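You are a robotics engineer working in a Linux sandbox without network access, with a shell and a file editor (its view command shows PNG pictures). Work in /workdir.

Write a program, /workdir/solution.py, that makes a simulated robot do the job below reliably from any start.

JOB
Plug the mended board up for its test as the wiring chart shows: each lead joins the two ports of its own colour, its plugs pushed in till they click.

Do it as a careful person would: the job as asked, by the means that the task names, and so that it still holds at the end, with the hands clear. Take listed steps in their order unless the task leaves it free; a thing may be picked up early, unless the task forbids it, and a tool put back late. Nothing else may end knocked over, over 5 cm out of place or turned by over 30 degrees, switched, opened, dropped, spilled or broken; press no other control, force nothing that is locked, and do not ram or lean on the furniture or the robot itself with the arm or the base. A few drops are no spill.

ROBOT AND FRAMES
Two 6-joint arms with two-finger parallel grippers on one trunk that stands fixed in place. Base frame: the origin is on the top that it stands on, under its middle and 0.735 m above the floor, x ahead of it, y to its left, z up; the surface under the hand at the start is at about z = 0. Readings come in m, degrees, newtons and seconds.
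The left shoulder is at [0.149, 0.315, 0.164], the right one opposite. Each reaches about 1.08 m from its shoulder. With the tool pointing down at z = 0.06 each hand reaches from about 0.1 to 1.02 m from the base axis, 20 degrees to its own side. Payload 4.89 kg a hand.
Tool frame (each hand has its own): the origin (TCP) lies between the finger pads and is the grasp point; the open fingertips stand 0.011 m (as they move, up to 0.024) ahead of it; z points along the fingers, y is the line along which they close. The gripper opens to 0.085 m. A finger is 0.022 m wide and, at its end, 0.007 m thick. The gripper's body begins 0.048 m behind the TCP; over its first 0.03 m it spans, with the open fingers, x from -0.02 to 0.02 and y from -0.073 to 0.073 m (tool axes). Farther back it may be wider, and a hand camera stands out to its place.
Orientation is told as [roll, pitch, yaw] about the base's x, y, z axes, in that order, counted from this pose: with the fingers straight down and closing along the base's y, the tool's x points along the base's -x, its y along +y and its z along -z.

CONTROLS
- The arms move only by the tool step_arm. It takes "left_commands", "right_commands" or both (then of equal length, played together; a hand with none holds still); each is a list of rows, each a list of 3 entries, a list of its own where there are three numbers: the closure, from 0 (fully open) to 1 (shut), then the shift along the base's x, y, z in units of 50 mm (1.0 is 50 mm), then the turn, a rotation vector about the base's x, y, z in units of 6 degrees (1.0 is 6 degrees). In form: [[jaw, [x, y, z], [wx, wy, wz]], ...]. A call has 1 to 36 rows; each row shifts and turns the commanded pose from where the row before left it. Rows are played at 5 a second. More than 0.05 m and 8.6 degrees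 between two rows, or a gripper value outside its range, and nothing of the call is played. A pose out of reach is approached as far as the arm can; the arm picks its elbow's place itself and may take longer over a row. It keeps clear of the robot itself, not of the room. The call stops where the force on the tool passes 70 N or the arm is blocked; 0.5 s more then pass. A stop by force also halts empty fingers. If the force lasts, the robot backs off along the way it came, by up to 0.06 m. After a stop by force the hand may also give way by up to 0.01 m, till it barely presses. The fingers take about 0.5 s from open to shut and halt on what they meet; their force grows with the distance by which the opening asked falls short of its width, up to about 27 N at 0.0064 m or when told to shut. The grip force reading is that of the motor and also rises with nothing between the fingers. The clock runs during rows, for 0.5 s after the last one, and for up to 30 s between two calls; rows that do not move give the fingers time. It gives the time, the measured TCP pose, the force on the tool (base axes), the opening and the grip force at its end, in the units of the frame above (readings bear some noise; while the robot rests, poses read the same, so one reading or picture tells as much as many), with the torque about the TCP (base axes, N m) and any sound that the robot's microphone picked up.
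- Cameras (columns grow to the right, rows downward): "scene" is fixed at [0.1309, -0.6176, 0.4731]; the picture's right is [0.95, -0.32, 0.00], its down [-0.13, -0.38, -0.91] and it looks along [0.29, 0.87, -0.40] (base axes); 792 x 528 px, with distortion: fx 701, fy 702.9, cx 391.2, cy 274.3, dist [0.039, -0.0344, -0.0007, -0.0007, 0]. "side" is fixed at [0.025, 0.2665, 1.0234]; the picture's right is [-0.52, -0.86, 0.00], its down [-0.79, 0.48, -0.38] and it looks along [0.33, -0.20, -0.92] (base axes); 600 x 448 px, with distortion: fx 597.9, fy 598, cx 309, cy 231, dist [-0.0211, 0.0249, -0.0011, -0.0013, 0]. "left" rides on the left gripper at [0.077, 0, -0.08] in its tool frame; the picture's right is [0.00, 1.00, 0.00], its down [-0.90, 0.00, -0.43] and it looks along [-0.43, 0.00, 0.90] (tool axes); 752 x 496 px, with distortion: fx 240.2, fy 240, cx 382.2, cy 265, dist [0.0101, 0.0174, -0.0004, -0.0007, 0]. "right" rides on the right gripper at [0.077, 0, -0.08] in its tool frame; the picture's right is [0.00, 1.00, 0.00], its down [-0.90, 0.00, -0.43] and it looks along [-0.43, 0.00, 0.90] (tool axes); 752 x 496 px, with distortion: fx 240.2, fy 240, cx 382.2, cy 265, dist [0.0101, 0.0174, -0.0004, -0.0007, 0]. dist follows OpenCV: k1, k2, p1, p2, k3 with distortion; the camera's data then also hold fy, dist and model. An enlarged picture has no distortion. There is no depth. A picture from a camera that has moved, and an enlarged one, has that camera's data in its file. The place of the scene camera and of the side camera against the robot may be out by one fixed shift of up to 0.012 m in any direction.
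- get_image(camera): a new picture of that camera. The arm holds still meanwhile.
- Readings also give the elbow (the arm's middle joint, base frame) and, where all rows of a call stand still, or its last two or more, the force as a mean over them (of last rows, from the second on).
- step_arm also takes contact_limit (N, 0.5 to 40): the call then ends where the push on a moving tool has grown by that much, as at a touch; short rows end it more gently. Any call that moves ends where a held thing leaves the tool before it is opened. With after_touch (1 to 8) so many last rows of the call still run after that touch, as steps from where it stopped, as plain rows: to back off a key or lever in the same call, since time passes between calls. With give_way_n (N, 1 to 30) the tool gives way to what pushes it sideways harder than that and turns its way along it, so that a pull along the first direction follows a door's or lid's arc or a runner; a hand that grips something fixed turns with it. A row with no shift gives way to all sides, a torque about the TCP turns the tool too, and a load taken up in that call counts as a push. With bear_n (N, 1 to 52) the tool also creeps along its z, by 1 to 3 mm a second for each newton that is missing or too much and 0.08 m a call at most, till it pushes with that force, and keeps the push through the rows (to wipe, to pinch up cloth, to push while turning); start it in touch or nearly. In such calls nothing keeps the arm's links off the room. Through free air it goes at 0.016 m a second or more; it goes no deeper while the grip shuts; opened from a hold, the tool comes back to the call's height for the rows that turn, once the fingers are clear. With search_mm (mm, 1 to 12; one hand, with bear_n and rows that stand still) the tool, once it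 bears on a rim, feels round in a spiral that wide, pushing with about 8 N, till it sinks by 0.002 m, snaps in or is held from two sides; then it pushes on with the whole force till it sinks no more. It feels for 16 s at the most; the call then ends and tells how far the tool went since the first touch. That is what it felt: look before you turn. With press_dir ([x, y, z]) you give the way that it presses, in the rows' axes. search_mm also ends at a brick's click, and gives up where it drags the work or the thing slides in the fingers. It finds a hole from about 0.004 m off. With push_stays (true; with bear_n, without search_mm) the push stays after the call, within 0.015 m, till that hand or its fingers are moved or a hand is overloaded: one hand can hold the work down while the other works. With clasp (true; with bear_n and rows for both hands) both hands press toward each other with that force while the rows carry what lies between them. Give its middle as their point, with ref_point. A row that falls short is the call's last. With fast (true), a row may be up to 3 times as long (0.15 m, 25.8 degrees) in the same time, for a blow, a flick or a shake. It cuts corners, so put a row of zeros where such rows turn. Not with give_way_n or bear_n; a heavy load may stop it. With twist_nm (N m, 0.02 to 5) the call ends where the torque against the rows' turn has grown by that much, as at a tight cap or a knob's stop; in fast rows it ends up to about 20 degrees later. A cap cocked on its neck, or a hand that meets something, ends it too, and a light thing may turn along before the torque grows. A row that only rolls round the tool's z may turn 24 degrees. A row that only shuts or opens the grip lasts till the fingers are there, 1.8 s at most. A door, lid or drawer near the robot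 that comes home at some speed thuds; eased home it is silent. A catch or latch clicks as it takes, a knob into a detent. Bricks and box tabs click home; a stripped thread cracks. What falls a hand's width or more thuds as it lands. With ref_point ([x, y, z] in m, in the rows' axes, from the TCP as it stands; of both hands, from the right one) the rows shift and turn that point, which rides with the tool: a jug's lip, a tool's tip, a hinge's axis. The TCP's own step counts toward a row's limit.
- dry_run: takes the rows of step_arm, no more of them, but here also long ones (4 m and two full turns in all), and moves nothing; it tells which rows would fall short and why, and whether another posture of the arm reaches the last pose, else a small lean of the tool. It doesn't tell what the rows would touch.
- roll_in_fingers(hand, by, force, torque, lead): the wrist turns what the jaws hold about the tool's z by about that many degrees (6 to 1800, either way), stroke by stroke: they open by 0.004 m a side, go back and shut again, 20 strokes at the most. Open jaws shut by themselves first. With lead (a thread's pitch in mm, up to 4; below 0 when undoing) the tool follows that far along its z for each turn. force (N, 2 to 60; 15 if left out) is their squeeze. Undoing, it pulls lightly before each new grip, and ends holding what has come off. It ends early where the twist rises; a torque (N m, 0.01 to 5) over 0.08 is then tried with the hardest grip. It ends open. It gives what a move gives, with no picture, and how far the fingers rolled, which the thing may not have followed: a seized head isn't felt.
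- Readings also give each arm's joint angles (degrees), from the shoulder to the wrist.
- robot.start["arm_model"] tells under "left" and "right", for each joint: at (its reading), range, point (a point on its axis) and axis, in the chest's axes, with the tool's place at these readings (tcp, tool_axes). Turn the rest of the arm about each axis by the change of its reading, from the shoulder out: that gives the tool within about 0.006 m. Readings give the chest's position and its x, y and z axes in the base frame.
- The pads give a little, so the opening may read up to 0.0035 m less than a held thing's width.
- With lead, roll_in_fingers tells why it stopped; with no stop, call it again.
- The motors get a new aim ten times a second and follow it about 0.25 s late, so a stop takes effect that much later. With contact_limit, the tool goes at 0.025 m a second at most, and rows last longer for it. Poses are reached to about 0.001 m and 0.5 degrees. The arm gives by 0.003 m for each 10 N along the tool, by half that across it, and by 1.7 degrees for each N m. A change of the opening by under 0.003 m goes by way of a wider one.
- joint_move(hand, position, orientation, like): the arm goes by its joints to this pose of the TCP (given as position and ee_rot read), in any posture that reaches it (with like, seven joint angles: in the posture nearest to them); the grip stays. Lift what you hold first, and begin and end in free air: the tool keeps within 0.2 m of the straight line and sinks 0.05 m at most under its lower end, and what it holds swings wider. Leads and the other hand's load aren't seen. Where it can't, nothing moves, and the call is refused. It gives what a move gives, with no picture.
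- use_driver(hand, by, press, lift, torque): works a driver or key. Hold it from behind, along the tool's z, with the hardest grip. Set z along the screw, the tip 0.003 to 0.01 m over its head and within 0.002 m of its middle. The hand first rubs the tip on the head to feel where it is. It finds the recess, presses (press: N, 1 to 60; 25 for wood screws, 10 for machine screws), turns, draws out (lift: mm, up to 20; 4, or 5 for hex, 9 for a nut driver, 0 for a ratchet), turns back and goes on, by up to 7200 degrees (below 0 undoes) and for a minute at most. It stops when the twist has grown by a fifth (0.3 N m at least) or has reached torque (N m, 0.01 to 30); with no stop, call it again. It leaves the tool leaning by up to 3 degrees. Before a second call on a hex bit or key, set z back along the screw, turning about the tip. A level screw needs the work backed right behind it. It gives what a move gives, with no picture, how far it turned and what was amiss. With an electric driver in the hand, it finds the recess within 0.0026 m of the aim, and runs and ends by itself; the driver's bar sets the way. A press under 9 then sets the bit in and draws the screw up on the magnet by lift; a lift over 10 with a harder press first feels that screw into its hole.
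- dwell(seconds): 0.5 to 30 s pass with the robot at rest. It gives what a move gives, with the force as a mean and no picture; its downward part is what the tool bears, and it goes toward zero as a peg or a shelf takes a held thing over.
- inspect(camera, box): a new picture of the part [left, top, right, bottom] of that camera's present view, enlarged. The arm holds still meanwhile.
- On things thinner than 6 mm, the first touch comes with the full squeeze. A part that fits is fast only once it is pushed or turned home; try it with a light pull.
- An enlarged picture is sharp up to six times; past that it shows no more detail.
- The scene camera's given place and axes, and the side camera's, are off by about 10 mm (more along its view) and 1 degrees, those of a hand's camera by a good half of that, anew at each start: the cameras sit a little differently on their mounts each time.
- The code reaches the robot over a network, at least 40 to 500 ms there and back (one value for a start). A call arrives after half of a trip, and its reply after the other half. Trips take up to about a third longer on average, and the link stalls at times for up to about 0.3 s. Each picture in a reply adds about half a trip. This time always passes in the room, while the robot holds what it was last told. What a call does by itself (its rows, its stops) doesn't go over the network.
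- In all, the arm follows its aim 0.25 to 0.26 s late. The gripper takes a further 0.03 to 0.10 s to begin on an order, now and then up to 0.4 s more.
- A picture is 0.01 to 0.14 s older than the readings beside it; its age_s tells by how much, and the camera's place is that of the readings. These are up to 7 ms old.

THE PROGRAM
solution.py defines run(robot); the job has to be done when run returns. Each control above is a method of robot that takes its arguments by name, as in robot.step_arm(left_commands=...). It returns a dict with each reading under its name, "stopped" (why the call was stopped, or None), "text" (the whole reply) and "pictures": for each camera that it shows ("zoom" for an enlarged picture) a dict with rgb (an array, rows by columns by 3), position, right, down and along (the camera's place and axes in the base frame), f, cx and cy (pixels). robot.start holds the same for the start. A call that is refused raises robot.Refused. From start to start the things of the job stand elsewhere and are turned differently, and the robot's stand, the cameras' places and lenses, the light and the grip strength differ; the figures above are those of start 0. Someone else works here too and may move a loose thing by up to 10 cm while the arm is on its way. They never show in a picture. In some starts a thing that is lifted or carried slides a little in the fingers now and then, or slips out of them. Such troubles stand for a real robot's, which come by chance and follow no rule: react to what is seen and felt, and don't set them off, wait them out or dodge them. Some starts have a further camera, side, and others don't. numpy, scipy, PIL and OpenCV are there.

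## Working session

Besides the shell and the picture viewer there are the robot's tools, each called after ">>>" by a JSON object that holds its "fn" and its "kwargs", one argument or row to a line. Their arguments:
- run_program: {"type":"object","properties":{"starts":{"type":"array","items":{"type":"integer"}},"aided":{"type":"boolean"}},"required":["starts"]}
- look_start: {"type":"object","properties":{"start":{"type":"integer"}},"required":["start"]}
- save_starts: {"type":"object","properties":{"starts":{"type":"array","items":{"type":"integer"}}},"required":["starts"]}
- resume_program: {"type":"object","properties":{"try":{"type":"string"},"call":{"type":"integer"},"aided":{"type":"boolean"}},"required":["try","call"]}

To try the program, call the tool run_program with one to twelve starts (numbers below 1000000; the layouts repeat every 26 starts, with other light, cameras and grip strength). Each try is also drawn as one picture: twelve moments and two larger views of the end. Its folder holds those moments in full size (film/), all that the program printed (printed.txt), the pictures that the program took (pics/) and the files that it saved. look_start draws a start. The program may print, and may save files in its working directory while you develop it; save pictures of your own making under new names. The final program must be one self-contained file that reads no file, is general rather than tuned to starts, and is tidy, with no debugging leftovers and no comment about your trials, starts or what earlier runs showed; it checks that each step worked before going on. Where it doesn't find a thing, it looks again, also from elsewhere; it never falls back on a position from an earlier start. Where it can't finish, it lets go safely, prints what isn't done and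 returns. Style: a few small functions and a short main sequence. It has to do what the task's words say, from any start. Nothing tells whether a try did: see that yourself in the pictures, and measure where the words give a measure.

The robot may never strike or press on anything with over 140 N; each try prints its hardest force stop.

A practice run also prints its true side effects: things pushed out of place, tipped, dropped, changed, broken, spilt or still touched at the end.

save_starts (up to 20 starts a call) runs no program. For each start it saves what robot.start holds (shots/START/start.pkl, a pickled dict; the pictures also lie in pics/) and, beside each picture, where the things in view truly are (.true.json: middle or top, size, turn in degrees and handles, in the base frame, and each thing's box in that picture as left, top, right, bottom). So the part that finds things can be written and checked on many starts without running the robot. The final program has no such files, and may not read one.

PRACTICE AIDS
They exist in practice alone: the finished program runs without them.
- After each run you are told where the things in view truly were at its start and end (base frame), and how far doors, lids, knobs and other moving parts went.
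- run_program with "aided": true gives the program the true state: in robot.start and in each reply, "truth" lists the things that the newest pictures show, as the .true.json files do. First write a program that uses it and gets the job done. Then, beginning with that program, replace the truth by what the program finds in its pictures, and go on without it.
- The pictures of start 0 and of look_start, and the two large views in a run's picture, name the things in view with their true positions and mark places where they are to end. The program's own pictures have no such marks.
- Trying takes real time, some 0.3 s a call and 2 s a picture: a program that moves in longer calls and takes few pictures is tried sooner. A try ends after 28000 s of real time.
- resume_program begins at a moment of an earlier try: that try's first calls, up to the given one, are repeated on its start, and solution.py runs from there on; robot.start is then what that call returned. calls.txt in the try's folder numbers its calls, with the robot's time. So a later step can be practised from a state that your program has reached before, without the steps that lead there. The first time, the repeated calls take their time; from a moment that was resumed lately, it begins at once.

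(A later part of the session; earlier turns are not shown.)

```bash
cd /workdir && cat dev/p/a_vision.py
```

```text
"""Plugs four coloured leads into the test board, each between the two ports of its own colour.

The left arm does the work. Its camera first finds the ports and, from several sides, its own place on the hand.
Loose plugs are moved out of the way before a lead is laid over their place. Lengths are in m, angles in degrees.
"""
from collections import namedtuple
from itertools import combinations, product

import cv2
import numpy as np
from scipy.ndimage import gaussian_filter1d, map_coordinates, maximum_filter
from scipy.optimize import least_squares
from scipy.spatial.transform import Rotation

MM = 0.001
X, Y, Z = np.eye(3)
COLOURS = {"yellow": (49, 10, 0.56), "red": (1, 16, 0.38), "green": (136, 28, 0.27), "blue": (218, 22, 0.33)}

LABEL_Z, LABEL_BACK, LABEL_HALF = 0.044, 0.0100, (0.0061, 0.0130)
SLOT_Z = 0.0325
PLUG_Z = 0.006
TIP_WIDTH = {"yellow": 9.2, "red": 11.6, "green": 14.0, "blue": 7.0}
USUAL_HOLD = np.array([0.005, 0, -0.020])

Plug = namedtuple("Plug", "colour middle yaw score")


def turn(yaw=0.0, pitch=0.0, roll=0.0):
    return Rotation.from_euler("xyz", [roll, pitch, yaw], degrees=True)


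def grid(*ranges):
    return np.stack(np.meshgrid(*ranges, indexing="ij"), -1).reshape(-1, len(ranges)).astype(float)


def apart(a, b):
    """Horizontal distance between points."""
    return np.linalg.norm(np.asarray(a)[..., :2] - np.asarray(b)[..., :2], axis=-1)


# ---------------------------------------------------------------- pictures

class View:
    """A picture of the hand camera. `mount` is the camera's shift and turn against its nominal place."""

    def __init__(self, picture, mount):
        self.picture, self.rgb = picture, picture["rgb"].astype(np.float32)
        self.set_mount(mount)

    def set_mount(self, mount):
        p = self.picture
        axes = Rotation.from_matrix(np.array([p["right"], p["down"], p["along"]]).T)
        self.origin = p["position"] + axes.apply(mount[:3])
        self.axes = (axes * Rotation.from_rotvec(mount[3:])).as_matrix()
        return self

    def project(self, points):
        p = self.picture
        local = (np.asarray(points) - self.origin) @ self.axes
        x, y = np.moveaxis(local[..., :2] / np.maximum(local[..., 2:], MM), -1, 0)
        k1, k2, p1, p2, k3 = p.get("dist", np.zeros(5))
        r = np.minimum(x * x + y * y, 6.0)
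        gain = 1 + r * (k1 + r * (k2 + r * k3))
        x, y = x * gain + 2 * p1 * x * y + p2 * (r + 2 * x * x), y * gain + 2 * p2 * x * y + p1 * (r + 2 * y * y)
        return np.stack([p["cx"] + p["f"] * x, p["cy"] + p.get("fy", p["f"]) * y], -1)

    def sample(self, image, points):
        return sample(image, self.project(points)[..., ::-1])

    def from_above(self, corner, size, z):
        """The level plane at height z as a picture of one pixel a millimetre; rows run along x, columns along y."""
        points = grid(corner[0] + np.arange(size[0]) * MM, corner[1] + np.arange(size[1]) * MM, [z])
        pixels = self.project(points).reshape(*size, 2).astype(np.float32)
        return cv2.remap(self.rgb, pixels, None, cv2.INTER_LINEAR)


def sample(image, places):
    return map_coordinates(image, np.moveaxis(places, -1, 0), order=1)


def colour_mask(rgb, colour):
    middle, spread, least = COLOURS[colour]
    hue, saturation, value = cv2.split(cv2.cvtColor(rgb, cv2.COLOR_RGB2HSV))
    return ((abs((hue - middle + 180) % 360 - 180) < spread) & (saturation > least) & (value > 25)).astype(np.float32)


def box_mean(image, rows, columns):
    """Mean of the image over a range of row and column offsets from each pixel."""
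    n = max(map(abs, rows + columns))
    kernel = np.zeros((2 * n + 1, 2 * n + 1), np.float32)
    kernel[n + rows[0]:n + rows[1] + 1, n + columns[0]:n + columns[1] + 1] = 1
    return cv2.filter2D(image, -1, kernel / kernel.sum())


def steepest_rise(view, image, points, way, reach):
    """How far along `way` from the points the image rises most steeply, and its rise there per 0.1 mm."""
    shifts = np.arange(-reach, reach + 1e-9, 0.1 * MM)
    rise = gaussian_filter1d(view.sample(image, points + shifts[:, None, None] * way).mean(1), 3, order=1, mode="nearest")
    return shifts[rise.argmax()], rise.max()


# ---------------------------------------------------------------- finding the ports

def find_labels(view, corner=(0.2, -0.45), size=(480, 1250)):
    """White port labels as (colour, middle), the clearest first."""
    top = view.from_above(corner, size, LABEL_Z)
    white = top.min(2) / max(np.percentile(view.rgb.min(2), 60), 1)
    label = box_mean(white, (-6, 6), (-13, 13))
    around = [box_mean(white, *box) for box in
              (((-6, 6), (15, 18)), ((-6, 6), (-18, -15)), ((-11, -8), (-13, 13)), ((8, 10), (-13, 13)))]
    contrast = (label - np.mean(around, 0)) * (label > 1.1 * np.max(around, 0)) * (np.min(around, 0) > 0.01)
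    peaks = np.argwhere((contrast == maximum_filter(contrast, 21)) & (contrast > 0.3))
    front = box_mean(top, (-12, -8), (-11, 11))
    masks = {colour: colour_mask(front, colour) for colour in COLOURS}
    return [(colour, np.r_[corner + at * MM, LABEL_Z]) for at in sorted(peaks, key=lambda at: -contrast[tuple(at)])
            for colour in COLOURS if masks[colour][tuple(at)]]


def find_label_row(view):
    """The labels of all ports, two of each colour in one row, from right to left; None if they aren't all seen."""
    labels = find_labels(view)
    for (_, a), (_, b) in combinations(labels, 2):
        row = [(colour, p) for colour, p in labels if abs(np.cross(b - a, p - a)[2]) < 4 * MM * apart(a, b)]
        row = [label for colour in COLOURS for label in [label for label in row if label[0] == colour][:2]]
        if len(row) == 2 * len(COLOURS):
            return sorted(row, key=lambda label: label[1][1])
    return None


def label_middle(view, guess):
    """The exact middle of a label from its four edges, or None where it isn't seen well."""
    white, middle = view.rgb.min(2), guess.copy()
    for axis, other, half, length in ((X, Y, *LABEL_HALF), (Y, X, *LABEL_HALF[::-1])):
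        line = middle + np.linspace(-0.8, 0.8, 21)[:, None] * length * other
        (near, rise), (far, fall) = (steepest_rise(view, white, line - half * way, way, 2 * MM) for way in (axis, -axis))
        if min(rise, fall) < 1 or abs(near + far) > 1.5 * MM:
            return None
        middle += (near - far) / 2 * axis
    return middle


def fit_mount(sightings, mount, labels):
    """Camera mount and label places that best explain the sightings (view, label index, pixel), and the misses."""
    def unpack(q):
        return q[:6], np.c_[q[6:].reshape(-1, 2), labels[:, 2]]

    def misses(q):
        new_mount, places = unpack(q)
        for view in {view for view, _, _ in sightings}:
            view.set_mount(new_mount)
        return np.r_[np.ravel([view.project(places[i]) - pixel for view, i, pixel in sightings]),
                     10 * (places - labels).ravel()]

    fit = least_squares(misses, np.r_[mount, labels[:, :2].ravel()], loss="soft_l1", f_scale=0.3, x_scale=MM)
    return *unpack(fit.x), abs(misses(fit.x)[:2 * len(sightings)])


def calibrate(views, row):
    """Camera mount and label places from views of the board; None if the views don't agree."""
    colours, labels = [colour for colour, _ in row], np.array([place for _, place in row])
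    corner, size = labels.min(0)[:2] - 0.06, (np.ptp(labels, axis=0)[:2] / MM + 120).astype(int)
    sightings = [(view, i, view.project(seen)) for view in views for colour, seen in find_labels(view, corner, size)
                 for i, place in enumerate(labels)
                 if colour == colours[i] and apart(seen, place) < 0.03 and apart(seen, view.origin) < view.origin[2]]
    if len(sightings) < 16:
        return None
    mount, _, _ = fit_mount(sightings, np.zeros(6), labels)
    row = find_label_row(views[0].set_mount(mount))
    if row is None:
        return None
    labels = np.array([place for _, place in row])
    for _ in range(2):
        sightings = [(view, i, view.project(seen)) for view in views for i, place in enumerate(labels)
                     if (seen := label_middle(view.set_mount(mount), place)) is not None]
        if len(sightings) < 20:
            return None
        mount, labels, misses = fit_mount(sightings, mount, labels)
    return (mount, labels, misses) if np.median(misses) < 0.4 else None


# ---------------------------------------------------------------- finding the plugs

# A plug's plan in mm, along it (toward the tip) and across it, from its middle.
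PLUG_INSIDE = grid(np.linspace(-11, 9.5, 6), np.linspace(-7.5, 7.5, 4))
PLUG_OUTSIDE = np.r_[grid(np.linspace(-10.5, 9, 6), [-11, 11]), grid([-14.5, 13], np.linspace(-7, 7, 4))]
PLUG_TIP, PLUG_BOOT = grid([13.5, 15, 16.5], [-2, 0, 2]), grid([-17.5, -16.5, -15.5], [-1, 0, 1])
PLUG_CABLE = grid([-26, -24, -22], [-1, 0, 1])


def laid_out(points, poses):
    """Points of a plug's plan for each of the poses (row, column, yaw)."""
    turned = np.exp(1j * np.radians(poses[:, 2:])) * (points[:, 0] + 1j * points[:, 1])
    return poses[:, None, :2] + np.stack([turned.real, turned.imag], -1)


def find_plugs(view, colours, corner, size, z=PLUG_Z):
    """Plugs lying at height z: a coloured body with a bright tip before it and a dark boot behind it."""
    top, found = view.from_above(corner, size, z), []
    light = top.min(2) / max(np.median(top.min(2)[top.min(2) > 0]) if top.any() else 1, 1)
    for colour in colours:
        mask = colour_mask(top, colour)
        mask *= 1 - cv2.dilate(cv2.erode(mask, np.ones((38, 38))), np.ones((70, 70)))
        soft = cv2.GaussianBlur(mask, None, 1.5)

        def score(poses):
            inside, outside, cable, tip, boot = (sample(image, laid_out(points, poses)).mean(1) for image, points in (
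                (soft, PLUG_INSIDE), (soft, PLUG_OUTSIDE), (soft, PLUG_CABLE), (light, PLUG_TIP), (light, PLUG_BOOT)))
            return inside - 0.6 * outside + 0.15 * cable + 0.4 * np.clip(tip - boot, -1, 1)

        cores = 2 * np.argwhere(box_mean(mask, (-5, 5), (-5, 5))[::2, ::2] > 0.6)
        poses = np.array([[*core, yaw] for core in cores for yaw in range(-180, 180, 12)], float).reshape(-1, 3)
        scores = score(poses)
        while len(poses) and scores.max() > 0.7:
            best = poses[scores.argmax()]
            for scale in (1, 0.5, 0.25):
                near = best + scale * grid(range(-2, 3), range(-2, 3), range(-8, 9, 2))
                best = near[score(near).argmax()]
            found.append(Plug(colour, np.r_[corner + best[:2] * MM, z], (best[2] + 180) % 360 - 180, score(best[None])[0]))
            scores[apart(poses, best) < 16] = 0
    return sorted(found, key=lambda plug: -plug.score)


def held_pose(view, colour, position, rotation):
    """Middle (tool axes, from the TCP) and nose-down pitch of the plug between the fingers; None if it isn't made out."""
    tint, light = (cv2.GaussianBlur(image / max(np.percentile(image[100:400, 270:480], 97), 20), None, 2)
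                   for image in (colour_mask(view.rgb, colour) * np.ptp(view.rgb, axis=2), view.rgb.min(2)))
    edges = [(tint, (-19.1, 0, 2), -X), (tint, (-12.5, 0, 2.9), Z), (tint, (10.5, 0, 5.8), -X), (light, (19.3, 0, 1.9), -X)]
    for side in (-1, 1):
        edges += [(tint, (-12.3, 6 * side, -5.7), Z), (tint, (9, 8.95 * side, 4.5), -side * Y),
                  (light, (17.5, TIP_WIDTH[colour] / 2 * side, 2), -side * Y)]

    def placed(poses, point):
        """A point of the plug (mm) in the base frame, for poses (x, y, z in mm, pitch) against the tool."""
        pitch = Rotation.from_rotvec(poses[..., 3:] * Y, degrees=True)
        return position + rotation.apply(poses[..., :3] + pitch.apply(point)) * MM

    sight = rotation.inv().apply(position - view.origin) + USUAL_HOLD
    sight /= np.linalg.norm(sight)
    poses = np.r_[USUAL_HOLD / MM, 0] + grid(np.arange(-13, 13, 0.7), range(-12, 13, 4), range(-45, 46, 3)) @ [
        [*np.cross(sight, Y), 0], [sight[0], 0, sight[2], 0], [0, 0, 0, 1]]
    match = sum(side * np.minimum(view.sample(image, placed(poses, point + side * 1.2 * inward)), 0.6)
                for image, point, inward in edges for side in (1, -1))
    pose = poses[match.argmax()]
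    for reach in (2.0 * MM, 1.2 * MM):
        seen = []
        for image, point, inward in edges:
            at, way = placed(pose, point), rotation.apply(inward)
            shift, rise = steepest_rise(view, image, at[None], way, reach)
            if rise > 0.01:
                seen.append((point, 0 if inward[1] else 1, view.project(at + shift * way)))
        fit = least_squares(lambda q: [(view.project(placed(q, point)) - pixel)[axis] for point, axis, pixel in seen]
                            + list((q - np.r_[USUAL_HOLD / MM, 0]) * [0.2, 0.2, 0.2, 0.05]), pose, loss="soft_l1")
        pose = fit.x
    return pose[:3] * MM, pose[3], np.sum(abs(fit.fun[:len(seen)]) < 3)
```

```bash
cd /workdir && cat dev/p/arm0.py && ls dev dev/p runs && cat solution.py | head -150
```

```text
class Arm:
    def __init__(self, robot, hand):
        self.robot, self.hand, self.jaw = robot, hand, 0.0
        self.mount = np.zeros(6)
        self.read(robot.start)
        self.aim = self.position, self.rotation
        if self.grasp > 5: self.jaw = 1.0

    def read(self, reply):
        self.reply = reply
        self.position = np.array(reply[f"{self.hand}_position"])
        self.rotation = Rotation.from_euler("xyz", reply[f"{self.hand}_ee_rot"], degrees=True)
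        self.width = reply[f"{self.hand}_gripper_width"]
        self.grasp = reply[f"{self.hand}_grasp_force"]

    def move(self, position=None, rotation=None, jaw=None, step=0.04, rest=0, **options):
        position = self.aim[0] if position is None else np.array(position, float)
        rotation = self.aim[1] if rotation is None else rotation
        self.jaw = self.jaw if jaw is None else jaw
        shift, spin = position - self.aim[0], (rotation * self.aim[1].inv()).as_rotvec(degrees=True)
        n = int(min(36 - rest, np.ceil(max(np.linalg.norm(shift) / step, np.linalg.norm(spin) / 8, 1))))
        rows = [[self.jaw, list(shift / n / 0.05), list(spin / n / 6)]] * n + [[self.jaw, [0] * 3, [0] * 3]] * rest
        self.read(self.robot.step_arm(**{f"{self.hand}_commands": rows}, **options))
        arrived = not self.reply["stopped"] and "out of reach" not in self.reply["text"]
        log('MV', self.reply['time_s'], position.round(4), ((self.position-position)*1000).round(1), (self.rotation*rotation.inv()).as_rotvec(degrees=True).round(1), self.width, arrived, self.reply[f"{self.hand}_contact_force"],
              [l[:90] for l in self.reply['text'].split('\n') if not l.startswith(('left_','right_','chest','time_s')) and 'joints allow' not in l])
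        self.aim = (position, rotation) if arrived else (self.position, self.rotation)
        return arrived

    def look(self, at=None, zoom=1.0, tag=''):
        if at is None:
            r = self.robot.get_image(camera=self.hand); p = r["pictures"][self.hand]
        else:
            pic = dict(self.robot.start["pictures"][self.hand])
            Rm = self.rotation * Rotation.from_euler('y', 180, degrees=True)
            pic.update(position=self.position + Rm.apply([0.077, 0, -0.08]), right=Rm.apply([0, 1, 0]), down=Rm.apply([-.9026, 0, -.4305]), along=Rm.apply([-.4305, 0, .9026]))
            c = View(pic, self.mount).project(at)
            half = np.array([376, 248]) / zoom
            c = np.clip(c, half, [752, 496] - half)
            r = self.robot.inspect(camera=self.hand, box=[int(round(v)) for v in (*(c - half), *(c + half))]); p = r["pictures"]["zoom"]
        p = dict(p); p.update(tag=tag, cam=self.hand, truth=r.get('truth'), tcp=self.position, rot=self.rotation.as_matrix(), width=self.width)
        SHOTS.append(p)
        return View(p, self.mount)

SHOTS = []
def log(*a): print(*a,file=open('log.txt','a'))
dev:
aid.py
base.py
cal.py
colstat.py
geo.py
lay.py
m1.png
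m2.png
mont.py
mounts.pkl
p
portgeo.py
sm.py
t_cal.py
t_edge.py
t_geo.py
t_held.py
t_lab.py
t_plug.py
t_slip.py
truth.py
v.py

dev/p:
a_vision.py
arm0.py
vis0.py
vis1.py

runs:
003_start0
004_start0
005_start0
006_start0
007_start0
008_start0
009_start0
010_start0
011_start1
011_start2
011_start3
011_start4
012_start10
012_start19
012_start24
012_start5
012_start6
012_start7
012_start8
012_start9
013_start1
import cv2
import numpy as np
from scipy.ndimage import gaussian_filter1d, map_coordinates, maximum_filter
from scipy.optimize import least_squares
from scipy.spatial.transform import Rotation

HUES = {"green": (136, 28, 0.28), "blue": (218, 22, 0.33), "yellow": (48, 9, 0.58), "red": (1, 16, 0.38)}
MM = 0.001
LABEL_Z, LABEL_BACK, LABEL_SIZE = 0.0443, 0.0102, (0.0122, 0.0261)
SLOT_Z, SLOT_HEIGHT = 0.0325, 0.0075
SLOT_WIDTH = {"red": 0.0141, "yellow": 0.0118, "green": 0.0166, "blue": 0.0096}


def turn(yaw=0.0, pitch=0.0, roll=0.0):
    return Rotation.from_euler("xyz", [roll, pitch, yaw], degrees=True)


class View:
    def __init__(self, picture, mount):
        self.picture, self.rgb = picture, picture["rgb"].astype(np.float32)
        self.place(mount)

    def place(self, mount):
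        p = self.picture
        axes = Rotation.from_matrix(np.array([p["right"], p["down"], p["along"]]).T)
        self.origin = p["position"] + axes.apply(mount[:3])
        self.axes = (axes * Rotation.from_rotvec(mount[3:6])).as_matrix()
        return self

    def project(self, points):
        p = self.picture
        local = (np.asarray(points) - self.origin) @ self.axes
        x, y = np.moveaxis(local[..., :2] / np.maximum(local[..., 2:], MM), -1, 0)
        k1, k2, p1, p2, k3 = p.get("dist", np.zeros(5))
        r = np.minimum(x * x + y * y, 6.0)
        gain = 1 + r * (k1 + r * (k2 + r * k3))
        x, y = x * gain + 2 * p1 * x * y + p2 * (r + 2 * x * x), y * gain + 2 * p2 * x * y + p1 * (r + 2 * y * y)
        return np.stack([p["cx"] + p["f"] * x, p["cy"] + p.get("fy", p["f"]) * y], -1)

    def from_above(self, corner, size, z):
        x, y = np.mgrid[:size[0], :size[1]] * MM
        pixels = self.project(np.stack([corner[0] + x, corner[1] + y, z + 0 * x], -1))
        return cv2.remap(self.rgb, pixels.astype(np.float32), None, cv2.INTER_LINEAR)


def colour_masks(rgb):
    hue, saturation, value = cv2.split(cv2.cvtColor(rgb, cv2.COLOR_RGB2HSV))
    return {name: ((abs((hue - h + 180) % 360 - 180) < dh) & (saturation > s) & (value > 30)).astype(np.float32)
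            for name, (h, dh, s) in HUES.items()}


def box_mean(image, rows, cols):
    """Mean of the image over the given row and column offsets (inclusive) from each pixel."""
    n = max(map(abs, rows + cols))
    kernel = np.zeros((2 * n + 1, 2 * n + 1), np.float32)
    kernel[n + rows[0]:n + rows[1] + 1, n + cols[0]:n + cols[1] + 1] = 1
    return cv2.filter2D(image, -1, kernel / kernel.sum())


def peaks(score, least, apart):
    found = np.argwhere((score == maximum_filter(score, 2 * apart + 1)) & (score > least))
    return sorted(map(tuple, found), key=lambda at: -score[at])


def find_labels(view):
    corner = np.array([0.25, -0.35])
    top = view.from_above(corner, (400, 1150), LABEL_Z)
    white = top.min(2) / np.percentile(view.rgb.min(2), 60)
    label = box_mean(white, (-6, 6), (-13, 13))
    around = [box_mean(white, (-6, 6), (15, 18)), box_mean(white, (-6, 6), (-18, -15)),
              box_mean(white, (-11, -8), (-13, 13)), box_mean(white, (8, 10), (-13, 13))]
    contrast = label - np.mean(around, 0)
    out = []
    for name, mask in colour_masks(top).items():
        score = contrast * (box_mean(mask, (-12, -8), (-11, 11)) > 0.5) * (label > 1.2 * np.max(around, 0))
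        out += [(name, corner + np.array(at) * MM, score[at]) for at in peaks(score, 0.2, 20)]
    return out


class Arm:
    def __init__(self, robot, hand):
        self.robot, self.hand, self.jaw = robot, hand, 0.0
        self.mount = np.zeros(6)
        self.read(robot.start)
        self.aim = self.position, self.rotation
        if self.grasp > 5: self.jaw = 1.0

    def read(self, reply):
        self.reply = reply
        self.position = np.array(reply[f"{self.hand}_position"])
        self.rotation = Rotation.from_euler("xyz", reply[f"{self.hand}_ee_rot"], degrees=True)
        self.width = reply[f"{self.hand}_gripper_width"]
        self.grasp = reply[f"{self.hand}_grasp_force"]

    def move(self, position=None, rotation=None, jaw=None, step=0.04, rest=0, **options):
        position = self.aim[0] if position is None else np.array(position, float)
        rotation = self.aim[1] if rotation is None else rotation
        self.jaw = self.jaw if jaw is None else jaw
        shift, spin = position - self.aim[0], (rotation * self.aim[1].inv()).as_rotvec(degrees=True)
        n = int(min(36 - rest, np.ceil(max(np.linalg.norm(shift) / step, np.linalg.norm(spin) / 8, 1))))
        rows = [[self.jaw, list(shift / n / 0.05), list(spin / n / 6)]] * n + [[self.jaw, [0] * 3, [0] * 3]] * rest
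        self.read(self.robot.step_arm(**{f"{self.hand}_commands": rows}, **options))
        arrived = not self.reply["stopped"] and "out of reach" not in self.reply["text"]
        log('MV', self.reply['time_s'], position.round(4), ((self.position-position)*1000).round(1), (self.rotation*rotation.inv()).as_rotvec(degrees=True).round(1), self.width, arrived, self.reply[f"{self.hand}_contact_force"],
              [l[:90] for l in self.reply['text'].split('\n') if not l.startswith(('left_','right_','chest','time_s')) and 'joints allow' not in l])
        self.aim = (position, rotation) if arrived else (self.position, self.rotation)
        return arrived

    def look(self, at=None, zoom=1.0, tag=''):
        if at is None:
            r = self.robot.get_image(camera=self.hand); p = r["pictures"][self.hand]
        else:
            pic = dict(self.robot.start["pictures"][self.hand])
            Rm = self.rotation * Rotation.from_euler('y', 180, degrees=True)
            pic.update(position=self.position + Rm.apply([0.077, 0, -0.08]), right=Rm.apply([0, 1, 0]), down=Rm.apply([-.9026, 0, -.4305]), along=Rm.apply([-.4305, 0, .9026]))
            c = View(pic, self.mount).project(at)
            half = np.array([376, 248]) / zoom
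            c = np.clip(c, half, [752, 496] - half)
            r = self.robot.inspect(camera=self.hand, box=[int(round(v)) for v in (*(c - half), *(c + half))]); p = r["pictures"]["zoom"]
        p = dict(p); p.update(tag=tag, cam=self.hand, truth=r.get('truth'), tcp=self.position, rot=self.rotation.as_matrix(), width=self.width)
        SHOTS.append(p)
        return View(p, self.mount)

SHOTS = []
def log(*a): print(*a,file=open('log.txt','a'))
import pickle
def run(robot):
    L,R=Arm(robot,'left'),Arm(robot,'right')
    R.move([0.35,-0.4,0.35])
    c=np.array([0.386,0.17,0.006]); Rm=turn(-9)
    g=c+Rm.apply([-0.006,0,0.0195])
    L.move(g+[0,0,0.15],Rm,jaw=0.6); L.move(g+[0,0,0.04]); L.move(g,step=0.01,contact_limit=12); L.move(jaw=1,rest=2)
    tip=L.rotation.inv().apply(c+Rm.apply([0.019,0,0])-L.position); tip[1]=0
    L.move(g+[0,0,0.05],step=0.02,rest=1)
    slot=np.array([0.44,0.104,0.0325])
    L.move(slot-tip+[-0.03,0,0.02],turn()); L.move(slot-tip+[-0.005,0,0],rest=1)
    log('--- tiny moves')
    for k in range(8): L.move(L.aim[0]+[0,0.0003*(-1)**k,0])
    def held():
        T=L.look(L.position+L.rotation.apply([0.004,0,-0.018]),4,tag='held').picture['truth']
        t=min([t for t in T if t['name']=='red plug'],key=lambda t:np.linalg.norm(t['centre']-L.position))
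        log('   truth',t['centre'],t['yaw'],t['tilt'],(L.rotation.inv().apply(t['centre']-L.position)*1000).round(1))
    for dy,dz,pitch in [(0,0,0),(2,0,0),(0,2,0),(0,-2,0),(-3,2,0),(3,-3,0),(0,4,0),(0,0,7),(1,-2,-7),(0,0,12),(0,0,-12)]:
        log('---',dy,dz,pitch)
        Rm=turn(0,pitch)
        L.move(slot+[-0.003,dy*MM,dz*MM]-Rm.apply(tip),Rm,rest=1)
        L.read(robot.step_arm(left_commands=[[1,[0,0,0],[0,0,0]]]*3,bear_n=16,search_mm=5,press_dir=[1,0,0]))
        log(L.reply['time_s'],L.position,L.reply['left_contact_force'],L.reply['stopped'],[l for l in L.reply['text'].split('\n') if not l.startswith(('left_','right_','chest','time_s')) and 'joints allow' not in l])
        L.aim=L.position,L.rotation
        held()
```

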